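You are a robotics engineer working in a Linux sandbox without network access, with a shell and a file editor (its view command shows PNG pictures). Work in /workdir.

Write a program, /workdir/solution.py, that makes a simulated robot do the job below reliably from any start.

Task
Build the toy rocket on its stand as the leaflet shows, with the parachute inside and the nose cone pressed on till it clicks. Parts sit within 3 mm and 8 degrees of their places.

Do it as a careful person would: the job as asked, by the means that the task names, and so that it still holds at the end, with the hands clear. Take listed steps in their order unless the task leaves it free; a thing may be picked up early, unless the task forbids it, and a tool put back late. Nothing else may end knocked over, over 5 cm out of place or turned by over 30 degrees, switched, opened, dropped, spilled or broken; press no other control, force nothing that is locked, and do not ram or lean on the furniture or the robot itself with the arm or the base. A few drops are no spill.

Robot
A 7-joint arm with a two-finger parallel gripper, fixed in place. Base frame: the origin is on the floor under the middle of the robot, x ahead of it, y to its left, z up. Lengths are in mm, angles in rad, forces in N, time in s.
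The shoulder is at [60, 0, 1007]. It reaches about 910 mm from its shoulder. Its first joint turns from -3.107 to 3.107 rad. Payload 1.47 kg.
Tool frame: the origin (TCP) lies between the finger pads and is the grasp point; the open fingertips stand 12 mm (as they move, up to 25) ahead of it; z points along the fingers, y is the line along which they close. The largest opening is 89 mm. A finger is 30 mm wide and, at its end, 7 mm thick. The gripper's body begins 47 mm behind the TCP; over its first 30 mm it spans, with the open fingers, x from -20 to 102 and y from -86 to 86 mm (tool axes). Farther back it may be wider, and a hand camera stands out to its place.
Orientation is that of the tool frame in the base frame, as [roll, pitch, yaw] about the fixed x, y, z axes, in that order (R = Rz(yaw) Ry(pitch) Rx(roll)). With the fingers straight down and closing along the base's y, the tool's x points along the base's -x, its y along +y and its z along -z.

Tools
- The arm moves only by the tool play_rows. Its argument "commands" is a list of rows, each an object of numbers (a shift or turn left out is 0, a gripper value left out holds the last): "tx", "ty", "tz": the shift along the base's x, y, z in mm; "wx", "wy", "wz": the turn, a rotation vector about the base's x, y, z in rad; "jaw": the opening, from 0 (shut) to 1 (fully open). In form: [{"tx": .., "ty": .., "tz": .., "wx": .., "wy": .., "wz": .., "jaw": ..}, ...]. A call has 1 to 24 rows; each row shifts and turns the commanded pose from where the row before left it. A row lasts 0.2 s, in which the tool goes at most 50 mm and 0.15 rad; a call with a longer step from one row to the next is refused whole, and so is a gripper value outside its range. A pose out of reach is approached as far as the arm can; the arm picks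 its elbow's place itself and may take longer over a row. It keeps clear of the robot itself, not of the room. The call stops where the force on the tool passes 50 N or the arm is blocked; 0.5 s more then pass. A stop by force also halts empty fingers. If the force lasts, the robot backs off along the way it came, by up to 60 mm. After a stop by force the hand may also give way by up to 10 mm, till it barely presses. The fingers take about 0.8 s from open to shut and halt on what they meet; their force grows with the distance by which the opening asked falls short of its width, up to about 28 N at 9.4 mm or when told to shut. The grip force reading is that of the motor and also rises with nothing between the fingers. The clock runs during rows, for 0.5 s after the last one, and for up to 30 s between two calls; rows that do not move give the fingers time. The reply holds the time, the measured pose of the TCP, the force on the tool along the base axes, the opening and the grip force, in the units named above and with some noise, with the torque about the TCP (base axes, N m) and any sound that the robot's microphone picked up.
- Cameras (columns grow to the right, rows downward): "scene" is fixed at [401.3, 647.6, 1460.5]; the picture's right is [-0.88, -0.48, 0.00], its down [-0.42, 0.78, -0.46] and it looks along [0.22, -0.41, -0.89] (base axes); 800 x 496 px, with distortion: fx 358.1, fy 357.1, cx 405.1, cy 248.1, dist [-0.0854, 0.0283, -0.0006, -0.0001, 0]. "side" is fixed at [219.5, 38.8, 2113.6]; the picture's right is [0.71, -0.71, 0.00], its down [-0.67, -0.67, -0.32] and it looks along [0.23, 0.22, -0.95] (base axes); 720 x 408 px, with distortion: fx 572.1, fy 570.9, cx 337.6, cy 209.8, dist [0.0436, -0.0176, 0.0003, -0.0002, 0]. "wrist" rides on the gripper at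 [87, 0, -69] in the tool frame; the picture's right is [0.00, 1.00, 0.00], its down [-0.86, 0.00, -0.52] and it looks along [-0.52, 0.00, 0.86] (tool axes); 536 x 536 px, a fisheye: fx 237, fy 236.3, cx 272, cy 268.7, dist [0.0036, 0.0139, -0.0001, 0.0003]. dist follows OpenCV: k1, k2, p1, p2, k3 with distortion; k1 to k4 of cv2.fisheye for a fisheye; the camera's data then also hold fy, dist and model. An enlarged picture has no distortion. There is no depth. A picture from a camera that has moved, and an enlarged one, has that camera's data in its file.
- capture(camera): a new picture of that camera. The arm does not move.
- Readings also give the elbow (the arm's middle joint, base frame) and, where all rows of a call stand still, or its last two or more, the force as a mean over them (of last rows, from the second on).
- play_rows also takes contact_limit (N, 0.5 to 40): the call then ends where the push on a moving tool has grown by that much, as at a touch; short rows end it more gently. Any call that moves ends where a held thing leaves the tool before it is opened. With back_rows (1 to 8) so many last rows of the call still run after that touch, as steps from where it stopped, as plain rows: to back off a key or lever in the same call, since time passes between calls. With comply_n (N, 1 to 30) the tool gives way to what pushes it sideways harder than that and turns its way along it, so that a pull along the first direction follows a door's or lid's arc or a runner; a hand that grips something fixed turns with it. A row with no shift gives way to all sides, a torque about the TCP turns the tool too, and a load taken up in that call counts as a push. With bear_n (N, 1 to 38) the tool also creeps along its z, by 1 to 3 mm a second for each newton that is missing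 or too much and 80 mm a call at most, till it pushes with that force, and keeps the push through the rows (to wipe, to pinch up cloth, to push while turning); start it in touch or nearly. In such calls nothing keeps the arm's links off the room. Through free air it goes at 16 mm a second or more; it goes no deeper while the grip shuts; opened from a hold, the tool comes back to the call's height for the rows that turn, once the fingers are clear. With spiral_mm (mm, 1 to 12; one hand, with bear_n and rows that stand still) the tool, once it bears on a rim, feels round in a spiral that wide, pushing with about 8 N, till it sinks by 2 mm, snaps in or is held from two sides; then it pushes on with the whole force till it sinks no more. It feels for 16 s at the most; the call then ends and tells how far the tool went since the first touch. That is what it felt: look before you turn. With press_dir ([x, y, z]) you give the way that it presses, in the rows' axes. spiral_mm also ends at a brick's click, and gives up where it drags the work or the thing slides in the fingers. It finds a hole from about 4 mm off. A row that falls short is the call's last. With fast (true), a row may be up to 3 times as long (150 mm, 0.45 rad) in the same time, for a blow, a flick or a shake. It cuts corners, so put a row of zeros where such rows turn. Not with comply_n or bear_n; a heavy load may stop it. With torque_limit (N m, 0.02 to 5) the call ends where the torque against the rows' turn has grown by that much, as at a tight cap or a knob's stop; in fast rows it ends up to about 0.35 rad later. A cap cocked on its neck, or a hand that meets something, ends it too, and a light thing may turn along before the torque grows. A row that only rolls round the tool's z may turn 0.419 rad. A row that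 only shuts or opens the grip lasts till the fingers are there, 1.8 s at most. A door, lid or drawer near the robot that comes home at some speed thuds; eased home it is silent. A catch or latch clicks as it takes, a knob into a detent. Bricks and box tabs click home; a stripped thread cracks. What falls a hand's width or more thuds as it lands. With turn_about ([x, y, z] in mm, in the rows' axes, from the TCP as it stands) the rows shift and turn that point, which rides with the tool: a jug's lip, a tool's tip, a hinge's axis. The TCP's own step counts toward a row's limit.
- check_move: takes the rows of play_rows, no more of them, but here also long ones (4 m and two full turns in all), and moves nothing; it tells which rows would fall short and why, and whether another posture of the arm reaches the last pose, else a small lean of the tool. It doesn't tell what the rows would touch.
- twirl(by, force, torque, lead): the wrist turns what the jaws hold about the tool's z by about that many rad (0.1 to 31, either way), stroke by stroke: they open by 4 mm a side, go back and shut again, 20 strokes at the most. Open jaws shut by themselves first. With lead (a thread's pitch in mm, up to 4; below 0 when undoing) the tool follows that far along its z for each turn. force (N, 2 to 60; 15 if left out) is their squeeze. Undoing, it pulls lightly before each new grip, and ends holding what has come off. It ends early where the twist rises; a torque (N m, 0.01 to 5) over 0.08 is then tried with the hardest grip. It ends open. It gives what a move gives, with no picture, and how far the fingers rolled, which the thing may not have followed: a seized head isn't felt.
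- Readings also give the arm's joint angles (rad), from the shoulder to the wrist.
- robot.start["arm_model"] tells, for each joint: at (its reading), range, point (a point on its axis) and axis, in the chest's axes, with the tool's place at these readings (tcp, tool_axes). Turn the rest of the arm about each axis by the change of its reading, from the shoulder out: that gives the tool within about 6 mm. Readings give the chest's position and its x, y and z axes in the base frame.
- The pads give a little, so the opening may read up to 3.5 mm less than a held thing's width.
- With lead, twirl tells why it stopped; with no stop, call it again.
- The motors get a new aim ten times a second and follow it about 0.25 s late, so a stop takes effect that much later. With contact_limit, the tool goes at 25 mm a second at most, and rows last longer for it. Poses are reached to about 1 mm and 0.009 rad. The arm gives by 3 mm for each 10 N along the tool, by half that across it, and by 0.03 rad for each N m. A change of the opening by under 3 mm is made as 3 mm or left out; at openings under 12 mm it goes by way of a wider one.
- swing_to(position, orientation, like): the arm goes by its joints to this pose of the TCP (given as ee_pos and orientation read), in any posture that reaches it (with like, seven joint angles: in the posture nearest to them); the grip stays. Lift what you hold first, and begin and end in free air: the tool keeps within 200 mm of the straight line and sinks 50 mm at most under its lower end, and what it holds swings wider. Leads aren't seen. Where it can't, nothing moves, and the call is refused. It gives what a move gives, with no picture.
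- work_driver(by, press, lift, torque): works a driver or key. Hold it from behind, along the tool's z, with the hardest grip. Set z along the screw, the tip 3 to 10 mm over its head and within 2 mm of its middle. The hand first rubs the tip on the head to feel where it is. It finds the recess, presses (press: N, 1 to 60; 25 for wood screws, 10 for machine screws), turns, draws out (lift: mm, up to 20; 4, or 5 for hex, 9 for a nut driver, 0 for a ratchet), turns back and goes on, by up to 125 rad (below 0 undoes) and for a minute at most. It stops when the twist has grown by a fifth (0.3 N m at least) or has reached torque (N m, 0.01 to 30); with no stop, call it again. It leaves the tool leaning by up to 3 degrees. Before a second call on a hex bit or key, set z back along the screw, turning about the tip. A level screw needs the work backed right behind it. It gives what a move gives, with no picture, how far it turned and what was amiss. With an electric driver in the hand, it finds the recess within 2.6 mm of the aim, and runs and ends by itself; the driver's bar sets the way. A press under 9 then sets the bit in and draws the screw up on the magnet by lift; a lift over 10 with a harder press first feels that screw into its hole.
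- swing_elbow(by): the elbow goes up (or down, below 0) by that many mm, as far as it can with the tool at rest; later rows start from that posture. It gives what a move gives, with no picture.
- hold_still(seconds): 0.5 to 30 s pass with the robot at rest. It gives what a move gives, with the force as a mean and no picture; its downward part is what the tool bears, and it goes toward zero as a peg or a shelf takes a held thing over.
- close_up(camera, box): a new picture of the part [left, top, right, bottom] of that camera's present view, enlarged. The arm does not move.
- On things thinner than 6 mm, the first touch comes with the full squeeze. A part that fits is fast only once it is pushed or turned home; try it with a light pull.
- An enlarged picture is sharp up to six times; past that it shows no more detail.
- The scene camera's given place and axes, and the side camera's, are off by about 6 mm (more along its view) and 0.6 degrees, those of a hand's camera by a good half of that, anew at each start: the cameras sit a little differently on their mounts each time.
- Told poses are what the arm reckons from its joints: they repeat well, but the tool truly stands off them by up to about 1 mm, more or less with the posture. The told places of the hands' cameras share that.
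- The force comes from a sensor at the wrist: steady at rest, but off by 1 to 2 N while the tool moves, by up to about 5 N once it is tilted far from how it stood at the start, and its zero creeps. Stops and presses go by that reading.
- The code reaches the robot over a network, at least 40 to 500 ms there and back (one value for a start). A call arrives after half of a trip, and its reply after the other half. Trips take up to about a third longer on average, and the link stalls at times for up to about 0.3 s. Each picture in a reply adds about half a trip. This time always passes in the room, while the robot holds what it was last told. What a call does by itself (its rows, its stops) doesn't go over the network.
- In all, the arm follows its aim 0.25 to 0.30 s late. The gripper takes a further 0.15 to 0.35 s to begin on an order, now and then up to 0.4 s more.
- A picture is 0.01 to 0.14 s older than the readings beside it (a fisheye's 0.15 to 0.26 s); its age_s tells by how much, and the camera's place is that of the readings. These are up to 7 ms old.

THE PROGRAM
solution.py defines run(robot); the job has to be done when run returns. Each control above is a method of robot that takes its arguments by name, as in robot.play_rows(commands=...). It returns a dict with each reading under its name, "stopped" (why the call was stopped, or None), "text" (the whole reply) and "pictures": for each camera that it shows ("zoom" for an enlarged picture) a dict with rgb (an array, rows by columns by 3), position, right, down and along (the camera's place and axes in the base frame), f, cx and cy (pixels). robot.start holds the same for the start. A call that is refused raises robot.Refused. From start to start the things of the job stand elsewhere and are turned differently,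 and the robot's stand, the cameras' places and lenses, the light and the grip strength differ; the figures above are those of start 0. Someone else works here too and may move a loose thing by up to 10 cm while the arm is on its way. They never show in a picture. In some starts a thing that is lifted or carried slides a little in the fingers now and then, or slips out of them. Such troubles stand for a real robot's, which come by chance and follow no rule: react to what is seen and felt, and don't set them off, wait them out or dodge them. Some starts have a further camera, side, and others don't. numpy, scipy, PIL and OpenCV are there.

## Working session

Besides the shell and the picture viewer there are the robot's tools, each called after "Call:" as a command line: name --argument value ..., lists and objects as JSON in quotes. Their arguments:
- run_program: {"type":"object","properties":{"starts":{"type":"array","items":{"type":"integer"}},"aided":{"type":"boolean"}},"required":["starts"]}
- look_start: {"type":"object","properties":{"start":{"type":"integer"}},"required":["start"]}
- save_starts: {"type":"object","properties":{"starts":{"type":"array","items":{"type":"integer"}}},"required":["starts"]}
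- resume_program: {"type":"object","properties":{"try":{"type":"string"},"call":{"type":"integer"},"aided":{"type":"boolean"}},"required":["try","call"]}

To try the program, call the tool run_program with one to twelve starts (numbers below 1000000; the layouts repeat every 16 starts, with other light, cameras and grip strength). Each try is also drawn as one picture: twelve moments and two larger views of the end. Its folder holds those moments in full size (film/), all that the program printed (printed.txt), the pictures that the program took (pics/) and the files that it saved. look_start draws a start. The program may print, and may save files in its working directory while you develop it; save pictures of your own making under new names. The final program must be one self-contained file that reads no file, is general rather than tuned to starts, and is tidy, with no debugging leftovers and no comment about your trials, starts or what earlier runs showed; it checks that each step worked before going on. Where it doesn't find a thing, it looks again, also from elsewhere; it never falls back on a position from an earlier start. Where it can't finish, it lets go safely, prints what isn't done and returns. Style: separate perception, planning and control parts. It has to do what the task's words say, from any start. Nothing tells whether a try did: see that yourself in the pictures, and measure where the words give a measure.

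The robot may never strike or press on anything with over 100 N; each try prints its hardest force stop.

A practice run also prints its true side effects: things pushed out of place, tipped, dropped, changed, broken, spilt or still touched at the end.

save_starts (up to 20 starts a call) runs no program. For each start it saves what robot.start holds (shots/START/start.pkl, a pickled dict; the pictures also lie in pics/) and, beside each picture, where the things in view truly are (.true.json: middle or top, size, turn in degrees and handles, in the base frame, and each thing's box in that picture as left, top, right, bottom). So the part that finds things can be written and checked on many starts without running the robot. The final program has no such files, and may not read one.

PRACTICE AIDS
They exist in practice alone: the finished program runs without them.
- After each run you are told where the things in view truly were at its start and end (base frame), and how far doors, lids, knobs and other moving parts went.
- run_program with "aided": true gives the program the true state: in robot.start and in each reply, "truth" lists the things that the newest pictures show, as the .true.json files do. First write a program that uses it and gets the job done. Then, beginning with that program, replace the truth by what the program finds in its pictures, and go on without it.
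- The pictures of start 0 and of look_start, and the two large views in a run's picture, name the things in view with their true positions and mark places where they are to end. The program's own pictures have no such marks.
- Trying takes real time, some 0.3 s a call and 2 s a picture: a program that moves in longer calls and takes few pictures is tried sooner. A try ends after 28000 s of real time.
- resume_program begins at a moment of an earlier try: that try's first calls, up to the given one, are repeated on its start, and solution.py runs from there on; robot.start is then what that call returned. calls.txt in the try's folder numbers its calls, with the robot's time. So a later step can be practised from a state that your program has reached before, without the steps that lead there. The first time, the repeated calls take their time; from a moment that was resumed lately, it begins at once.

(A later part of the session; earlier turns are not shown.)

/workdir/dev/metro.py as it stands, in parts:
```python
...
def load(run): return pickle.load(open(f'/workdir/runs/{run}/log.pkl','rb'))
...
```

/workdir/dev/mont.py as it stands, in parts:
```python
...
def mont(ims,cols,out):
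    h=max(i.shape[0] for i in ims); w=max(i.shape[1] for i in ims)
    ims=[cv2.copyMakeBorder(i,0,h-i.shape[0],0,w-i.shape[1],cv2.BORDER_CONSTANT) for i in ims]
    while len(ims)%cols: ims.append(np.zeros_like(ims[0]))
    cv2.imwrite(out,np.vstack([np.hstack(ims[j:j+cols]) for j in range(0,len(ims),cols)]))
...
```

```bash
cd /workdir; ls dev dev/src runs shots; cat dev/build.sh; cat dev/src/00_head.py dev/src/10_geometry.py
```

```text
dev:
base0.py
build.sh
chk_hand.py
m1.pkl
m1.py
m2.pkl
m2.py
m3.pkl
m3.py
m4.py
m5.py
metro.py
mont.py
src
x_collect.py

dev/src:
00_head.py
10_geometry.py
20_parts.py
30_camera.py
50_kinematics.py
70_arm.py

runs:
002_start0
003_start0
004_start0
005_start0
006_start3
007_start0
008_start16
008_start17
008_start18
008_start19
008_start20
008_start21
008_start22
008_start23

shots:
0
1
10
11
12
13
14
15
2
3
4
5
6
7
8
9
#!/bin/bash
# usage: build.sh [extra file appended after the sources]
cd /workdir/dev; cat src/*.py $1 > /workdir/solution.py; python3 -m py_compile /workdir/solution.py
import math

import cv2
import numpy as np
from scipy.spatial.transform import Rotation

# ======================================================================================
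# Geometry
# ======================================================================================

UP = np.array([0.0, 0.0, 1.0])


def unit(v):
    v = np.asarray(v, float)
    return v / np.maximum(np.linalg.norm(v, axis=-1, keepdims=True), 1e-12)


def turn(vector):
    """Rotation matrix of a rotation vector."""
    return Rotation.from_rotvec(np.asarray(vector, float)).as_matrix()


def turn_vector(matrix):
    return Rotation.from_matrix(matrix).as_rotvec()


def heading(angle):
    return np.array([math.cos(angle), math.sin(angle), 0.0])


def bearing(v):
    return math.atan2(v[1], v[0])


def wrap(angle, period=2 * math.pi):
    return (angle + period / 2) % period - period / 2


def angle_between(a, b):
    return math.acos(float(np.clip(unit(a) @ unit(b), -1, 1)))


def align(a, b):
    """The smallest rotation that takes direction a to direction b."""
    return turn(unit(np.cross(a, b)) * angle_between(a, b))


class Pose:
    """A rigid transform. `a @ b` chains two of them, `a(points)` maps points."""

    def __init__(self, R=None, p=(0, 0, 0)):
        self.R = np.eye(3) if R is None else np.asarray(R, float)
        self.p = np.array(p, float)

    @staticmethod
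    def upright(x, y, z, yaw=0.0):
        return Pose(turn(UP * yaw), (x, y, z))

    def __matmul__(self, other):
        return Pose(self.R @ other.R, self(other.p))

    def __call__(self, points):
        return np.asarray(points, float) @ self.R.T + self.p

    def inv(self):
        return Pose(self.R.T, -self.R.T @ self.p)

    def shifted(self, step):
        return Pose(self.R, self.p + step)

    def turned(self, rotation, about=None):
        about = self.p if about is None else about
        return Pose(rotation @ self.R, about + rotation @ (self.p - about))

    def between(self, other, share):
        rotation = turn(share * turn_vector(other.R @ self.R.T))
        return Pose(rotation @ self.R, self.p + share * (other.p - self.p))

    @property
    def yaw(self):
        return bearing(self.R[:, 0])

    @property
    def axis(self):
        return self.R[:, 2]


class Shape:
    """A part as a camera sees it: sharp edges, a turned outline, and faces that hide things."""

    def __init__(self):
        self.points = np.zeros((0, 3))
        self.tangents = np.zeros((0, 3))
        self.profile = np.zeros((0, 4))
        self.faces = np.zeros((0, 3, 3))

    def _add(self, points, tangents):
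        self.points = np.vstack([self.points, points])
        self.tangents = np.vstack([self.tangents, tangents])
        return self

    def line(self, a, b, step=1.0):
        a, b = np.array(a, float), np.array(b, float)
        count = max(2, int(round(np.linalg.norm(b - a) / step)))
        share = (np.arange(count)[:, None] + 0.5) / count
        return self._add(a + share * (b - a), np.tile(unit(b - a), (count, 1)))

    def chain(self, corners, step=1.0, closed=False):
        corners = list(corners) + ([corners[0]] if closed else [])
        for a, b in zip(corners, corners[1:]):
            self.line(a, b, step)
        return self

    def ring(self, radius, z, count=72, start=0.0, span=2 * math.pi):
        a = start + span * (np.arange(count) + 0.5) / count
        c, s = np.cos(a), np.sin(a)
        return self._add(np.c_[radius * c, radius * s, z + 0 * a], np.c_[-s, c, 0 * a])

    def flank(self, profile, step=1.5):
        """A turned surface (radius, height; rising) whose outline depends on the view."""
        profile = np.array(profile, float)
        for a, b in zip(profile, profile[1:]):
            count = max(1, int(round(np.linalg.norm(b - a) / step)))
            share = (np.arange(count)[:, None] + 0.5) / count
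            normal = unit([b[1] - a[1], a[0] - b[0]])
            self.profile = np.vstack([self.profile, np.c_[a + share * (b - a), np.tile(normal, (count, 1))]])
        return self

    def _loft(self, low, high):
        low, high = np.array(low, float), np.array(high, float)
        after_low, after_high = np.roll(low, -1, 0), np.roll(high, -1, 0)
        self.faces = np.concatenate([self.faces, np.stack([low, after_low, high], 1),
                                     np.stack([high, after_low, after_high], 1)])

    def turned_solid(self, profile, sides=20):
        a = np.arange(sides) * 2 * math.pi / sides
        rings = [np.c_[r * np.cos(a), r * np.sin(a), z + 0 * a] for r, z in profile]
        for low, high in zip(rings, rings[1:]):
            self._loft(low, high)
        return self

    def prism(self, low, high):
        """A convex solid between two polygons."""
        self._loft(low, high)
        for cap in (low, high):
            fan = [[cap[0], b, c] for b, c in zip(cap[1:], cap[2:])]
            self.faces = np.concatenate([self.faces, np.array(fan, float)])
        return self

    def box(self, x, y, z):
        base = [(x[0], y[0]), (x[1], y[0]), (x[1], y[1]), (x[0], y[1])]
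        return self.prism([(*c, z[0]) for c in base], [(*c, z[1]) for c in base])

    def outline(self, eye):
        """Points and tangents of all edges, hidden ones included, for an eye in the part's frame."""
        points, tangents = [self.points], [self.tangents]
        r, z, nr, nz = self.profile.T
        cosine = (r - nz * (eye[2] - z) / np.maximum(nr, 1e-6)) / max(math.hypot(eye[0], eye[1]), 1e-6)
        ok = np.abs(cosine) < 0.97
        for side in (-1, 1):
            a = bearing(eye) + side * np.arccos(cosine[ok])
            p = np.c_[r[ok] * np.cos(a), r[ok] * np.sin(a), z[ok]]
            normal = np.c_[nr[ok] * np.cos(a), nr[ok] * np.sin(a), nz[ok]]
            points.append(p)
            tangents.append(unit(np.cross(normal, p - eye)))
        return np.vstack(points), np.vstack(tangents)


def hidden(eye, points, faces, slack=0.4):
    """Which points lie behind one of the triangles, seen from the eye."""
    if not len(faces) or not len(points):
        return np.zeros(len(points), bool)
    a, b, c = (faces - eye).transpose(1, 0, 2)
    ab, bc, ca = np.cross(a, b), np.cross(b, c), np.cross(c, a)
    volume = np.einsum('ij,ij->i', ab, c)
    keep = np.abs(volume) > 1e-6
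    rays = (points - eye).astype(np.float32)
    u, v, w = (rays @ (m[keep] / volume[keep, None]).T.astype(np.float32) for m in (ab, bc, ca))
    beyond = 1 + slack / np.linalg.norm(rays, axis=1, keepdims=True)
    return ((u >= 0) & (v >= 0) & (w >= 0) & (u + v + w > beyond)).any(1)
```

```bash
cd /workdir; cat dev/src/20_parts.py dev/src/30_camera.py
```

```text
# ======================================================================================
# The kit and the hand, measured in mm
# ======================================================================================

TABLE = 740.0                       # height of the table's top
QUARTER = math.pi / 2


class Solid:
    """A box, or the cylinder along z that just fits into it, for collision tests."""

    def __init__(self, x, y, z, turned=False, pose=None):
        self.spans = np.array([x, y, z], float)
        self.turned = turned
        self.pose = pose or Pose()

    @staticmethod
    def cylinder(radius, low, high):
        return Solid((-radius, radius), (-radius, radius), (low, high), turned=True)

    def at(self, pose):
        return Solid(*self.spans, self.turned, pose @ self.pose)

    def distance(self, points):
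        half = (self.spans[:, 1] - self.spans[:, 0]) / 2
        q = np.abs((points - self.pose.p) @ self.pose.R - self.spans.mean(1))
        if self.turned:
            q, half = np.stack([np.hypot(q[..., 0], q[..., 1]), q[..., 2]], -1), half[1:]
        q = q - half
        return np.linalg.norm(np.maximum(q, 0), axis=-1) + np.minimum(q.max(-1), 0)

    def skin(self, step):
        """Points on the surface, about `step` apart."""
        ticks = [np.linspace(a, b, max(2, math.ceil((b - a) / step) + 1)) for a, b in self.spans]
        if self.turned:
            radius = self.spans[0, 1]
            around = np.linspace(0, 2 * math.pi, max(8, math.ceil(2 * math.pi * radius / step)), endpoint=False)
            points = [radius * heading(a) + UP * z for a in around for z in ticks[2]]
            return self.pose(points + [UP * z for z in self.spans[2]])
        grid = np.stack(np.meshgrid(*ticks), -1).reshape(-1, 3)
        return self.pose(grid[((grid == self.spans[:, 0]) | (grid == self.spans[:, 1])).any(1)])


class Part:
    """A kind of thing: its looks, its bulk, and how it is gripped."""

    def __init__(self, name, shape, solids, colour=None, period=0.0):
        self.name, self.shape, self.solids, self.colour = name, shape, solids, colour
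        self.period = period        # the turn about its z that leaves it as it was; 0 if round
        self.skin = np.vstack([solid.skin(9.0) for solid in solids])
        self.centre = (self.skin.min(0) + self.skin.max(0)) / 2
        self.height = self.skin[:, 2].max()


def make_stand():
    def square(half, z):
        return [(half, half, z), (-half, half, z), (-half, -half, z), (half, -half, z)]
    foot, neck, tip = square(4, 26), square(4, 51.7), square(2.33, 56)
    shape = Shape().ring(60, 12, 100).ring(58, 14, 100).ring(60, 3.7, 60).ring(17, 25.2, 50).ring(16.4, 26, 50)
    for corners in (foot, neck, tip):
        shape.chain(corners, 0.7, closed=True)
    for corners in zip(foot, neck, tip):
        shape.chain(corners)
    shape.prism(foot, neck).prism(neck, tip)
    shape.turned_solid([(0, 0), (60, 0), (60, 12), (58, 14), (17, 14), (17, 25.2), (16.4, 26), (0, 26)])
    solids = [Solid.cylinder(60, 0, 14), Solid.cylinder(17, 14, 26), Solid.cylinder(5, 26, 56)]
    return Part('stand', shape, solids, 'dark', QUARTER)


def make_tail():
    shape, rim, gap = Shape(), 20.93, math.asin(1.75 / 21)
    mouth = [(rim, -1.75), (16.92, -1.75), (16.92, -4.25), (12.05, -4.25),
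             (12.05, 4.25), (16.92, 4.25), (16.92, 1.75), (rim, 1.75)]
    for k in range(4):
        slot = Pose.upright(0, 0, 0, k * QUARTER)
        shape.chain(slot([(x, y, 56) for x, y in mouth]), 0.8)
        shape.chain(slot([(rim, -1.75, 56), (rim, -1.75, 4), (rim, 1.75, 4), (rim, 1.75, 56)]), 2.0)
        shape.ring(21, 56, 18, k * QUARTER + gap, QUARTER - 2 * gap)
    shape.ring(21, 0.5, 60).ring(11.5, 71, 36).ring(10, 73, 48)
    shape.flank([(21, 0), (21, 56)], 2.0).flank([(11.5, 56), (11.5, 71)])
    shape.turned_solid([(0, 0), (20.9, 0), (20.9, 56), (11.4, 56), (11.4, 71), (9.9, 73), (0, 73)], 24)
    return Part('tail section', shape, [Solid.cylinder(21, 0, 56), Solid.cylinder(11.5, 56, 73)], 'dark', QUARTER)


def make_fin():
    """The origin is under the free face of the bar that runs in the slot; x points to the fin's tip."""
    bar, half, plate, top = 4.12, 3.82, 1.46, 51.2
    outline = [(bar, top), (10.45, top), (47.5, 19.65), (47.5, 0), (bar, 0)]
    shape = Shape()
    for s in (-1, 1):
        shape.chain([(x, s * plate, z) for x, z in outline])
        shape.chain([(bar, s * plate, top), (bar, s * half, top), (0, s * half, top), (0, s * half, 2.6),
                     (1.2, s * 2.8, 0)])
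        shape.line((bar, s * half, top), (bar, s * half, 2.6))
    for x, y, z in ((0, half, top), (1.2, 2.8, 0), (47.5, plate, 19.65), (47.5, plate, 0), (bar, half, top)):
        shape.line((x, -y, z), (x, y, z), 0.4)
    shape.prism(*[[(x, y, z) for x, z in outline] for y in (0.03 - plate, plate - 0.03)])
    shape.box((0.03, bar - 0.03), (0.03 - half, half - 0.03), (2.6, top))
    solids = [Solid((0, 11), (-4, 4), (0, top)), Solid((11, 30), (-2, 2), (0, 44)), Solid((30, 47.5), (-2, 2), (0, 29))]
    return Part('fin', shape, solids, 'red', 2 * math.pi)


def make_tube():
    shape = Shape().ring(21, 0.5, 60).ring(21, 18.3, 60).ring(21, 83.5, 60).ring(21, 94.6, 80)
    shape.ring(17.8, 94.4, 80).ring(17.8, 83.4, 50).flank([(21, 0.5), (21, 94.6)], 2.0)
    shape.turned_solid([(0, 0), (20.9, 0), (20.9, 94.6), (17.9, 94.4), (17.9, 18), (0, 18)], 24)
    return Part('body tube', shape, [Solid.cylinder(21, 0, 95)], 'white')


def make_parachute():
    shape = Shape().ring(15.3, 2, 40).ring(14.8, 61.8, 60).ring(16, 28.5, 40).ring(15.7, 33.5, 40)
    shape.flank([(15.55, 2), (15.55, 60)], 2.0)
    shape.turned_solid([(0, 2), (15.2, 2), (15.2, 60), (14.5, 61.8), (0, 61.8)])
    return Part('parachute', shape, [Solid.cylinder(16, 0, 62)], 'orange')


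def make_nose():
    plug = [(16, 0), (17.5, 1.9), (17.5, 12)]
    ogive = [(21, 12), (21, 28), (19.6, 41), (16.2, 53.3), (10.4, 65.3), (2.7, 74)]
    shape = Shape().ring(16, 0, 60).ring(21, 12, 72).ring(2.7, 74, 12).flank(plug, 1.0).flank(ogive, 1.0)
    shape.turned_solid([(0, 0)] + [(r - 0.1, z) for r, z in plug + ogive] + [(0, 74)])
    solids = [Solid.cylinder(17.5, 0, 12), Solid.cylinder(21, 12, 42), Solid.cylinder(17, 42, 60),
              Solid.cylinder(9, 60, 74)]
    return Part('nose cone', shape, solids, 'red')


FIN_PLACES = [Pose(None, (x - 21.75, y, 12)) for x in (-42, 42) for y in (-32, 32)]


def make_holder():
    shape = Shape().chain([(-85, -60, 12), (85, -60, 12), (85, 60, 12), (-85, 60, 12)], 3.0, closed=True)
    solids = [Solid((-85, 85), (-60, 60), (0, 12))]
    for place in FIN_PLACES:
        x, y, _ = place.p
        solids.append(Solid((x + 12, x + 40), (y - 9, y + 9), (12, 24)))
        for side in (-1, 1):
            shape.box((x + 12, x + 40), (y + side * 1.8, y + side * 9), (12, 24))
    return Part('fin holder', shape, solids, 'wood', math.pi)


LEAFLET_LEAN = Pose(turn([0, 0.44, 0]))


def make_leaflet():
    """The origin is the middle of the board's foot; x points from the reader to the back."""
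    corners = LEAFLET_LEAN([(0, -210, 0), (0, 210, 0), (0, 210, 292), (0, -210, 292)])
    solids = [Solid((0, 12), (-210, 210), (0, 293), pose=LEAFLET_LEAN), Solid((60, 195), (-210, 210), (0, 150))]
    return Part('leaflet', Shape().chain(corners, 6.0, closed=True), solids, 'white', 2 * math.pi)


STAND, TAIL, FIN, TUBE = make_stand(), make_tail(), make_fin(), make_tube()
PARACHUTE, NOSE, HOLDER, LEAFLET = make_parachute(), make_nose(), make_holder(), make_leaflet()

FULL_OPENING = 88.8
CAMERA_MOUNT = Pose(Rotation.from_euler('zy', [QUARTER, -0.5438]).as_matrix(), (86.7, 0, -70))


def finger_setback(width):
    """The fingers swing on links, so their tips draw back as they open."""
    return 55 - math.sqrt(55 ** 2 - (width / 2 - 9.16) ** 2)


def fingertip(width):
    return 23.2 - finger_setback(width)


def hand_shape(width):
    """The fingers' outline and the faces of the hand that block the camera's view (tool frame)."""
    shape, back = Shape(), finger_setback(width)
    for side in (-1, 1):
        finger = Pose(np.diag([1, side, 1]), (0, side * width / 2, -back))
        for a, b in (((16.25, 2.2, 21.16), (16.25, 6.6, 21.16)), ((16.25, 6.88, 18), (16.25, 6.88, 7)),
                     ((8.26, 13.83, 10), (8.26, 13.83, -12)), ((8.26, 9, 12.15), (8.26, 13.3, 12.15)),
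                     ((12, -0.06, 22.35), (-12, -0.06, 22.35)), ((-14.2, -0.06, 20), (-14.2, -0.06, -10))):
            shape.line(finger(a), finger(b), 0.6)
        for x, y, z in (((-14.1, 14.1), (0.05, 1.6), (-13, 22.2)), ((-16.1, 16.1), (1.6, 6.8), (-15, 21.1)),
                        ((-8.2, 8.2), (6.8, 13.7), (-15, 12)), ((-16, 16), (1.6, 26), (-50, -15))):
            shape.box(x, side * (width / 2 + np.array(y)), np.array(z) - back)
    return shape.box((-20, 22), (-52, 52), (-90, -46))


def hand_skin(width):
    """Points on the fingers, and points on the rest of the hand and on the wrist (tool frame)."""
    tip, half = fingertip(width), width / 2
    fingers, rest = [], []
    for side in (-1, 1):
        def span(a, b):
            return sorted((side * a, side * b))
        fingers.append(Solid((-16.3, 16.3), span(half, half + 7), (tip - 38, tip)).skin(7))
        fingers.append(Solid((-9, 9), span(half + 7, half + 14), (tip - 38, tip - 10)).skin(10))
        rest.append(Solid((-17, 17), span(half + 2, half + 22), (tip - 54, tip - 38)).skin(12))
        rest.append(Solid((-17, 17), span(min(half + 2, 20), half + 38), (-80, tip - 54)).skin(16))
    body = [Solid((-20, 22), (-52, 52), (-80, -47)), Solid((-38, 38), (-52, 52), (-150, -80)),
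            Solid((-14, 14), (-14, 14), (-16, 14), pose=CAMERA_MOUNT), Solid((38, 80), (-6, 6), (-125, -80)),
            Solid((-62, -38), (-20, 20), (-135, -78)), Solid.cylinder(46, -290, -150)]
    return np.vstack(fingers), np.vstack(rest + [solid.skin(18) for solid in body])


# ======================================================================================
# Perception: pictures and edge fitting
# ======================================================================================

class Picture:
    """A picture with its lens and its pose (columns: right, down, along) in some frame."""

    def __init__(self, data, pose=None):
        self.data = data
        self.rgb = np.asarray(data['rgb'])
        if pose is None:
            axes = np.array([data['right'], data['down'], data['along']], float).T
            pose = Pose(Rotation.from_matrix(axes).as_matrix(), data['position'])
        self.pose = pose
        self.focal = np.array([data['f'], data.get('fy', data['f'])], float)
        self.centre = np.array([data['cx'], data['cy']], float)
        self.model = data.get('model')
        self.dist = np.asarray(data.get('dist', np.zeros(5)), float)
        self.cache = {}

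    def seen_in(self, frame):
        """The same picture, with its pose given in another frame."""
        other = Picture(self.data, frame.inv() @ self.pose)
        other.cache = self.cache
        return other

    def project(self, points):
        q = (np.asarray(points, float) - self.pose.p) @ self.pose.R
        xy, depth = q[..., :2], q[..., 2:]
        if self.model == 'fisheye':
            r = np.maximum(np.linalg.norm(xy, axis=-1, keepdims=True), 1e-9)
            t = np.arctan2(r, depth)
            flat = xy / r * t * (1 + sum(k * t ** (2 * i + 2) for i, k in enumerate(self.dist[:4])))
            valid = t < 1.1
        else:
            flat = xy / np.maximum(depth, 1e-3)
            valid = depth > 1.0
            if self.model is not None:
                k1, k2, p1, p2, k3 = self.dist
                x, y = flat[..., :1], flat[..., 1:]
                valid &= x * x + y * y < 4.0
                r2 = np.minimum(x * x + y * y, 4.0)
                flat = flat * (1 + r2 * (k1 + r2 * (k2 + r2 * k3))) + np.concatenate(
                    [2 * p1 * x * y + p2 * (r2 + 2 * x * x), p1 * (r2 + 2 * y * y) + 2 * p2 * x * y], -1)
        return np.where(valid, flat * self.focal + self.centre, -1e4)

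    def shows(self, pixels, margin=2):
        size = np.array(self.rgb.shape[1::-1])
        return ((pixels >= margin) & (pixels <= size - 1 - margin)).all(-1)

    def tones(self):
        """The picture with its dark tones stretched, so that edges in shadow count too."""
        if 'tones' not in self.cache:
            smooth = cv2.GaussianBlur(self.rgb.astype(np.float32), (0, 0), 0.9)
            self.cache['tones'] = 8 * (smooth + 8) ** 0.62
        return self.cache['tones']

    def edge_maps(self, blur):
        """Edge strength (0 to 1) for eight directions of the normal, spread by `blur` pixels."""
        if blur not in self.cache:
            gx, gy = (cv2.Sobel(self.tones(), cv2.CV_32F, *d, scale=1 / 8) for d in ((1, 0), (0, 1)))
            xx, xy, yy = (gx * gx).sum(2), (gx * gy).sum(2), (gy * gy).sum(2)
            disc = cv2.getStructuringElement(cv2.MORPH_ELLIPSE, (2 * blur + 1,) * 2)
            maps = []
            for a in np.arange(8) * math.pi / 8:
                c, s = math.cos(a), math.sin(a)
                across = np.sqrt(np.maximum(c * c * xx + 2 * c * s * xy + s * s * yy, 0))
                along = np.sqrt(np.maximum(s * s * xx - 2 * c * s * xy + c * c * yy, 0))
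                strength = np.maximum(across - 1.3 * along - 0.8, 0)
                strength = cv2.dilate(strength / (strength + 3.0), disc)
                maps.append(cv2.GaussianBlur(strength, (0, 0), 0.6 * blur + 0.3))
            self.cache[blur] = np.array(maps, np.float32)
        return self.cache[blur]


class Sighting:
    """A shape to be found in a picture, with the faces of other things that may hide it."""

    def __init__(self, shape, picture, screens=()):
        self.shape, self.picture = shape, picture
        self.screens = np.concatenate([np.zeros((0, 3, 3)), *screens])

    def edges(self, pose):
        """The edge points in view (part's frame), their pixels and their normals in the picture."""
        eye = pose.inv()(self.picture.pose.p)
        points, tangents = self.shape.outline(eye)
        pixels = self.picture.project(pose(points))
        keep = self.picture.shows(pixels, 5) & (np.abs((unit(points - eye) * tangents).sum(1)) < 0.985)
        keep[keep] = ~hidden(eye, points[keep], self.shape.faces)
        keep[keep] = ~hidden(self.picture.pose.p, pose(points[keep]), self.screens)
        along = unit(self.picture.project(pose(points[keep] + 0.1 * tangents[keep])) - pixels[keep])
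        return points[keep], pixels[keep], np.c_[-along[:, 1], along[:, 0]]

    def measure(self, pixels, normals, reach):
        """For each edge point: the offset (pixels) to the likeliest edge nearby, and its weight."""
        steps = np.arange(-math.ceil(reach) - 1, math.ceil(reach) + 1.01, 0.5)
        along = np.c_[normals[:, 1], -normals[:, 0]]
        profile = 0
        for side in (-2, 0, 2):
            grid = (pixels + side * along)[:, None] + steps[None, :, None] * normals[:, None]
            profile = profile + cv2.remap(self.picture.tones(), grid.astype(np.float32), None,
                                          cv2.INTER_LINEAR, borderMode=cv2.BORDER_REPLICATE) / 3
        slope = np.linalg.norm(profile[:, 2:] - profile[:, :-2], axis=2)
        before, here, after, steps = slope[:, :-2], slope[:, 1:-1], slope[:, 2:], steps[2:-2]
        worth = np.maximum(here - 1.2, 0)
        worth = worth / (worth + 4.0) * ((here >= before) & (here > after))
        best = np.argmax(worth * np.exp(-(steps / reach) ** 2), axis=1)
        rows = np.arange(len(best))
        b, h, a = before[rows, best], here[rows, best], after[rows, best]
        fine = np.clip(0.25 * (b - a) / np.minimum(b - 2 * h + a, -1e-6), -0.25, 0.25)
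        return steps[best] + fine, worth[rows, best]


def edge_scores(sightings, pose, shifts, blur):
    """How well the shape's edges lie on the pictures' edges, for each of many shifts of its pose."""
    total, count = np.zeros(len(shifts)), 0
    for sighting in sightings:
        points, _, normals = sighting.edges(pose)
        thin = slice(None, None, max(1, len(points) // 160))
        points, normals = points[thin], normals[thin]
        pixels = sighting.picture.project(pose(points) + shifts[:, None])
        maps = sighting.picture.edge_maps(blur)
        direction = np.round(np.arctan2(normals[:, 1], normals[:, 0]) / (math.pi / 8)).astype(int) % 8
        u, v = np.clip(np.round(pixels), 0, [maps.shape[2] - 1, maps.shape[1] - 1]).astype(int).transpose(2, 0, 1)
        total += (maps[direction, v, u] * sighting.picture.shows(pixels)).sum(1)
        count += len(points)
    return total / max(count, 20)


def shift_grid(reach, step, *directions):
    """Shifts of up to `reach` mm along each of the directions."""
    ticks = np.arange(-round(reach / step), round(reach / step) + 1) * step
    return np.stack(np.meshgrid(*[ticks] * len(directions)), -1).reshape(-1, len(directions)) @ np.array(directions)


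def best_match(sightings, poses, shifts, blur):
    """The best of the poses, each tried with all the shifts."""
    scores = np.array([edge_scores(sightings, pose, shifts, blur) for pose in poses])
    which, shift = np.unravel_index(np.argmax(scores), scores.shape)
    return poses[which].shifted(shifts[shift])


def fit_pose(sightings, pose, spread, reaches=(9, 6, 4, 3, 2.5, 2, 2), prior=None):
    """Moves `pose` till the shape's edges lie on the pictures' edges.

    `spread` holds the prior's standard deviations: shifts (mm) and turns (rad) along and about the
    prior's own axes. Returns the pose and the share of the edge points that lie on an edge.
    """
    prior = prior or pose
    stiffness = np.diag(1 / np.asarray(spread, float) ** 2)
    share = 0.0
    for reach in reaches:
        rows, offsets, weights = [], [], []
        for sighting in sightings:
            points, pixels, normals = sighting.edges(pose)
            if len(points) < 3:
                continue
            offset, weight = sighting.measure(pixels, normals, reach)
            placed = pose(points)
            slope = np.stack([((sighting.picture.project(placed + 0.05 * e) - pixels) * normals).sum(1) / 0.05
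                              for e in np.eye(3)], 1)
            rows.append(np.c_[slope @ prior.R, np.cross(placed - pose.p, slope) @ prior.R])
            offsets.append(offset)
            weights.append(weight)
        if sum(map(len, rows)) < 15:
            return pose, 0.0
        rows, offsets, weights = np.vstack(rows), np.concatenate(offsets), np.concatenate(weights)
        drift = np.r_[(pose.p - prior.p) @ prior.R, turn_vector(pose.R @ prior.R.T) @ prior.R]
        step = np.zeros(6)
        for scale in (reach, reach / 2, reach / 3, reach / 3):
            w = 0.2 * weights / (1 + ((offsets - rows @ step) / scale) ** 2) ** 2
            step = np.linalg.solve(rows.T @ (rows * w[:, None]) + stiffness,
                                   rows.T @ (w * offsets) - stiffness @ drift)
        pose = Pose(turn(prior.R @ step[3:]) @ pose.R, pose.p + prior.R @ step[:3])
        share = float(np.mean((np.abs(offsets - rows @ step) < 1.3) & (weights > 0.1)))
    return pose, share
```

```bash
cd /workdir; cat dev/src/50_kinematics.py dev/src/70_arm.py dev/x_collect.py dev/mont.py
```

```text
# ======================================================================================
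# Planning: reach, clearance and routes
# ======================================================================================

SHOULDER = np.array([60.0, 0.0, 1007.0])
DOWNWARD = np.diag([1.0, -1.0, -1.0])


def azimuth(point):
    return bearing(point - SHOULDER)


def radius(point):
    return math.hypot(*(point - SHOULDER)[:2])


def stance_of(pose, near_twist=0.0):
    """A tool pose as (x, y, z, lean about the outward line, lean about the sideways line, twist).

    The angles count from the line that runs out from the shoulder, so the twist goes with the
    last joint, and a straight line between two stances never winds the wrist past its end.
    """
    local = turn(-UP * azimuth(pose.p)) @ pose.R
    lean = align(-UP, local[:, 2])
    twist = bearing((lean.T @ local)[:, 0])
    return np.r_[pose.p, turn_vector(lean)[:2], near_twist + wrap(twist - near_twist)]


def pose_of(stance):
    point = np.asarray(stance[:3], float)
    return Pose(turn(UP * azimuth(point)) @ turn([stance[3], stance[4], 0]) @ turn(UP * stance[5]) @ DOWNWARD, point)


class Kinematics:
    """The arm's joints, from the model that the robot gives."""

    def __init__(self, start):
        model = start['arm_model']
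        chest = np.array(start['chest position'], float)
        self.rest, self.limits = np.array(model['at']), np.array(model['range']) + [0.04, -0.04]
        self.points, self.axes = np.array(model['point']) + chest, unit(model['axis'])
        self.tool = Pose(Rotation.from_matrix(np.array(model['tool_axes']).T).as_matrix(), model['tcp'] + chest)

    def forward(self, joints):
        """The tool's pose, and a point and the axis of each joint."""
        turns = turn(self.axes * (joints - self.rest)[:, None])
        R, p, points, axes = np.eye(3), np.zeros(3), [], []
        for rotation, point, axis in zip(turns, self.points, self.axes):
            points.append(R @ point + p)
            axes.append(R @ axis)
            R = R @ rotation
            p = points[-1] - R @ point
        return Pose(R, p) @ self.tool, np.array(points), np.array(axes)

    def solve(self, pose, joints, rounds=25):
        """Joint angles near the given ones for a pose, and by how much (about mm) they miss it."""
        joints, miss = np.array(joints, float), np.inf
        for _ in range(rounds):
            tool, points, axes = self.forward(joints)
            error = np.r_[pose.p - tool.p, 300 * turn_vector(pose.R @ tool.R.T)]
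            miss = np.linalg.norm(error)
            if miss < 0.5:
                break
            jacobian = np.c_[np.cross(axes, tool.p - points), 300 * axes].T
            for _ in range(2):
                step = jacobian.T @ np.linalg.solve(jacobian @ jacobian.T + 150 * np.eye(6), error)
                stuck = ((joints <= self.limits[:, 0]) & (step < 0)) | ((joints >= self.limits[:, 1]) & (step > 0))
                if not stuck.any():
                    break
                jacobian[:, stuck] = 0
            joints = np.clip(joints + step / max(1, np.abs(step).max() / 0.4), *self.limits.T)
        return joints, miss

    def posture(self, pose, spare=6.0):
        """Elbow-up joint angles for a pose, or None if it is not in easy reach."""
        if np.linalg.norm(pose.p - 247 * pose.axis - SHOULDER) > 725:
            return None
        goal = stance_of(pose)
        joints = np.array([azimuth(pose.p), 0.2, 0, 1.9, 0, math.pi - 2.1, np.clip(-goal[5], -3, 3)])
        home = stance_of(self.forward(joints)[0], goal[5])
        for share in (0.25, 0.5, 0.75):
            joints, _ = self.solve(pose_of(home + share * (goal - home)), joints, 3)
        joints, miss = self.solve(pose, joints)
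        points = self.forward(joints)[1]
        stretch = np.linalg.norm(points[5] - points[1])
        easy = abs(joints[2]) < 1.5 and joints[1] < 1.4 and 185 < stretch < 648.9 - spare
        return joints if miss < 1.0 and easy else None


# ======================================================================================
# Control: the arm, the jaws and the cameras
# ======================================================================================

class Trouble(Exception):
    """A step did not work out."""


def blend(start, goal, speed):
    """Poses, one a row, from one stance to another, starting and ending gently."""
    a, b = pose_of(start), pose_of(goal)
    swing = abs(goal[5] - start[5] + azimuth(b.p) - azimuth(a.p)) + 1.3 * np.linalg.norm((goal - start)[3:5])
    length = max(np.linalg.norm(b.p - a.p) / speed, swing / 0.125)
    speeds = [1.0] * math.ceil(length) if length < 0.3 else [0.3, 0.7] + [1.0] * max(0, math.ceil(length - 2)) + [0.7, 0.3]
    return [pose_of(start + share * (goal - start)) for share in np.cumsum(speeds) / sum(speeds)]


class Arm:
    """Moves the tool, and keeps the last readings."""

    def __init__(self, robot):
        self.robot = robot
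        self.reading = robot.start
        self.aim = self.pose
        self.heard = ''

    @property
    def pose(self):
        return Pose(Rotation.from_euler('xyz', self.reading['orientation']).as_matrix(), self.reading['ee_pos'])

    @property
    def joints(self):
        return np.array(self.reading['joint angles'], float)

    @property
    def stance(self):
        q = self.joints
        return stance_of(self.aim, q[0] + q[2] - q[6] - azimuth(self.aim.p) if abs(q[6]) > 2 else 0.0)

    @property
    def width(self):
        return float(self.reading['width'])

    @property
    def force(self):
        return np.array(self.reading.get('mean force', self.reading['ft_force']), float)

    def call(self, control, **arguments):
        try:
            self.reading = getattr(self.robot, control)(**arguments)
        except self.robot.Refused as refusal:
            raise Trouble(f'{control} was refused: {refusal}')
        self.heard += self.reading['text'].lower()
        return self.reading['stopped']

    def play(self, poses, opening=None, rest=1, **options):
        """Runs through the poses, one a row. Returns why it was stopped, or None."""
        rows, last = [], self.aim
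        for pose in poses:
            step = np.r_[pose.p - last.p, turn_vector(pose.R @ last.R.T)]
            count = max(1, math.ceil(np.linalg.norm(step[:3]) / 49), math.ceil(np.linalg.norm(step[3:]) / 0.148))
            rows += [dict(zip(('tx', 'ty', 'tz', 'wx', 'wy', 'wz'), (step / count).tolist())) for _ in range(count)]
            last = pose
        if opening is not None:
            rows[0]['jaw'] = min(1.0, opening / FULL_OPENING)
        rows += [{'tx': 0.0}] * rest
        size = math.ceil(len(rows) / math.ceil(len(rows) / 24))
        for first in range(0, len(rows), size):
            stopped = self.call('play_rows', commands=rows[first:first + size], **options)
            if not stopped and 'out of reach' in self.reading['text']:
                stopped = 'out of reach'
            if stopped:
                self.aim = self.pose
                return stopped
        self.aim = last if options else last.between(self.pose, 0.3)
        return None

    def slide(self, goal, speed, **options):
        """A short straight move at `speed` mm a row."""
        count = max(1, math.ceil(np.linalg.norm(goal.p - self.aim.p) / speed),
                    math.ceil(np.linalg.norm(turn_vector(goal.R @ self.aim.R.T)) / 0.08))
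        return self.play([self.aim.between(goal, (k + 1) / count) for k in range(count)], **options)

    def settle(self, goal, point, tolerance):
        """Nudges the tool till a point of the tool frame stands right over its place at `goal`.

        The joints move in steps that are worth most of a millimetre, so this takes a few tries.
        """
        for attempt in range(8):
            error = goal(point) - self.pose(point)
            if math.hypot(error[0], error[1]) < tolerance * (1 + 0.12 * attempt) and abs(error[2]) < 1.2:
                return
            wobble = UP * 0.5 * (-1) ** attempt
            self.play([self.aim.shifted(0.7 * error * [1, 1, 0.6] + wobble)])

    def set_jaws(self, opening):
        self.call('play_rows', commands=[{'jaw': min(1.0, opening / FULL_OPENING)}])

    def wait(self, seconds=0.5):
        self.call('hold_still', seconds=seconds)

    def raise_elbow(self):
        """Brings the elbow back up when it has wandered to the side."""
        q = self.joints
        if abs(q[2]) > 0.7 and abs(q[6]) < 2.3 and q[1] > 0.15:
            self.call('swing_elbow', by=200)


class Eyes:
    """Takes pictures and gives them their best known pose in the base frame."""

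    def __init__(self, robot, arm):
        self.robot, self.arm = robot, arm
        self.lens = robot.start['pictures']['wrist']
        self.mount = CAMERA_MOUNT
        self.offsets = []

    def _posed(self, data):
        """The hand camera's picture, and the tool's pose when it was taken."""
        tool = Picture(data).pose @ CAMERA_MOUNT.inv()
        self.offsets = self.offsets[-11:] + [self.arm.pose.p - tool.p]
        tool = tool.shifted(np.median(self.offsets, axis=0))
        return Picture(data, tool @ self.mount), tool

    def whole(self, camera='wrist'):
        data = self.robot.capture(camera=camera)['pictures'][camera]
        return self._posed(data)[0] if camera == 'wrist' else Picture(data)

    def close(self, points, margin):
        """An enlarged picture of these points (base frame) and of `margin` mm around them."""
        view = Picture(self.lens, self.arm.pose @ self.mount)
        pixels = view.project(points)
        pixels = pixels[view.shows(pixels)]
        if not len(pixels):
            raise Trouble('the place is out of the hand camera\'s view')
        pad = margin * view.focal[0] / np.linalg.norm(np.mean(points, axis=0) - view.pose.p)
        middle = (pixels.min(0) + pixels.max(0)) / 2
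        half = max((pixels.max(0) - pixels.min(0)).max() / 2 + pad, 45)
        box = np.clip(np.r_[middle - half, middle + half], 0, view.rgb.shape[0] - 1)
        return self._posed(self.robot.close_up(camera='wrist', box=box.round().tolist())['pictures']['zoom'])


def run(robot):
    import pickle
    arm=Arm(robot); eyes=Eyes(robot,arm); log=[]
    def keep(name,pic): log.append(dict(name=name,pic=pic.data,ee=arm.reading['ee_pos'],ori=arm.reading['orientation'],width=arm.width,q=arm.joints))
    s=arm.stance; print('stance',s,arm.joints)
    up=s.copy(); up[2]=max(s[2],1050); arm.play(blend(s,up,45))
    az0=azimuth(arm.pose.p)
    fan=[-35,0,35,70] if az0<0.3 else [70,35,0,-35]
    for i,a in enumerate(np.radians(fan)):
        goal=np.r_[(SHOULDER+430*heading(a))[:2],1050,0,-0.6,0]
        print(arm.play(blend(arm.stance,goal,45),rest=2),arm.joints,arm.pose.p,arm.pose.axis)
        keep(f'wide{i}',eyes.whole())
        if i in (1,2):
            for g in (-1,1):
                keep(f'finger{i}_{g}',eyes.close(arm.pose(np.array([[15,g*52,10],[-15,g*44,10],[-15,g*44,-22],[8,g*58,-24]])),9)[0])
    keep('scene',eyes.whole('scene'))
    pickle.dump(log,open('log.pkl','wb'))
import sys,pickle,cv2,numpy as np,re
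def mont(ims,cols,out):
    h=max(i.shape[0] for i in ims); w=max(i.shape[1] for i in ims)
    ims=[cv2.copyMakeBorder(i,0,h-i.shape[0],0,w-i.shape[1],cv2.BORDER_CONSTANT) for i in ims]
    while len(ims)%cols: ims.append(np.zeros_like(ims[0]))
    cv2.imwrite(out,np.vstack([np.hstack(ims[j:j+cols]) for j in range(0,len(ims),cols)]))
if __name__=='__main__':
    log=pickle.load(open(sys.argv[1]+'/log.pkl','rb'))
    ims=[]
    for e in log:
        if re.fullmatch(sys.argv[2],e['name']):
            im=e['pic']['rgb'][:,:,::-1].copy(); cv2.putText(im,e['name'],(5,20),0,0.6,(0,255,255),2); ims.append(im)
    mont(ims,int(sys.argv[3]) if len(sys.argv)>3 else 3,'/workdir/view/m.png')
```

```bash
cd /workdir; python3 - <<'E'
import sys; sys.path.insert(0,'dev')
from mont import mont
import pickle
ims=[]
for s in (16,18,19):
    log=pickle.load(open(f'runs/008_start{s}/log.pkl','rb'))
    for e in log:
        if e['name'].startswith('wide'): ims.append(e['pic']['rgb'][:,:,::-1].copy())
mont(ims,4,'view/m.png')
E
cat shots/0/pics/000_scene.true.json | head -c 3000; ls shots/0/pics
```

```text
{"time_s": 0.0, "things": [{"name": "rocket stand", "centre": [438.0, 677.0, 768.0], "size": [120.0, 120.0, 56.0], "yaw": 8.0, "tilt": 0, "foot_top_z": [740.0, 796.0], "box": [341, 397, 409, 471]}, {"name": "tail section", "centre": [432.0, 241.0, 776.0], "size": [41.0, 41.0, 73.0], "yaw": -119.0, "tilt": 0, "foot_top_z": [740.0, 813.0], "box": [467, 226, 491, 254]}, {"name": "rocket fin", "centre": [606.0, 178.0, 778.0], "size": [48.0, 8.0, 51.0], "yaw": -47.0, "tilt": 0, "foot_top_z": [752.0, 803.0], "box": [418, 180, 427, 201]}, {"name": "rocket fin", "centre": [653.0, 221.0, 778.0], "size": [48.0, 8.0, 51.0], "yaw": -47.0, "tilt": 0, "foot_top_z": [752.0, 803.0], "box": [392, 185,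 399, 206]}, {"name": "rocket fin", "centre": [663.0, 116.0, 778.0], "size": [48.0, 8.0, 51.0], "yaw": -47.0, "tilt": 0, "foot_top_z": [752.0, 803.0], "box": [409, 154, 416, 173]}, {"name": "rocket fin", "centre": [710.0, 159.0, 778.0], "size": [48.0, 8.0, 51.0], "yaw": -47.0, "tilt": 0, "foot_top_z": [752.0, 803.0], "box": [384, 159, 390, 178]}, {"name": "body tube", "centre": [422.0, 502.0, 787.0], "size": [42.0, 42.0, 95.0], "yaw": 139.0, "tilt": 0, "foot_top_z": [740.0, 835.0], "box": [417, 328, 444, 362]}, {"name": "rolled parachute", "centre": [336.0, 565.0, 771.0], "size": [32.0, 32.0, 62.0], "yaw": 167.0, "tilt": 0, "foot_top_z": [740.0, 802.0], "box": [446, 392, 468, 413]}, {"name": "nose cone", "centre": [309.0, 334.0, 759.0], "size": [42.0, 42.0, 74.0], "yaw": -97.0, "tilt": 100, "foot_top_z": [728.0, 791.0], "box": [503, 287, 533, 323]}]}000_scene.json
000_scene.png
000_scene.true.json
000_side.json
000_side.png
000_side.true.json
000_wrist.json
000_wrist.png
000_wrist.true.json
```

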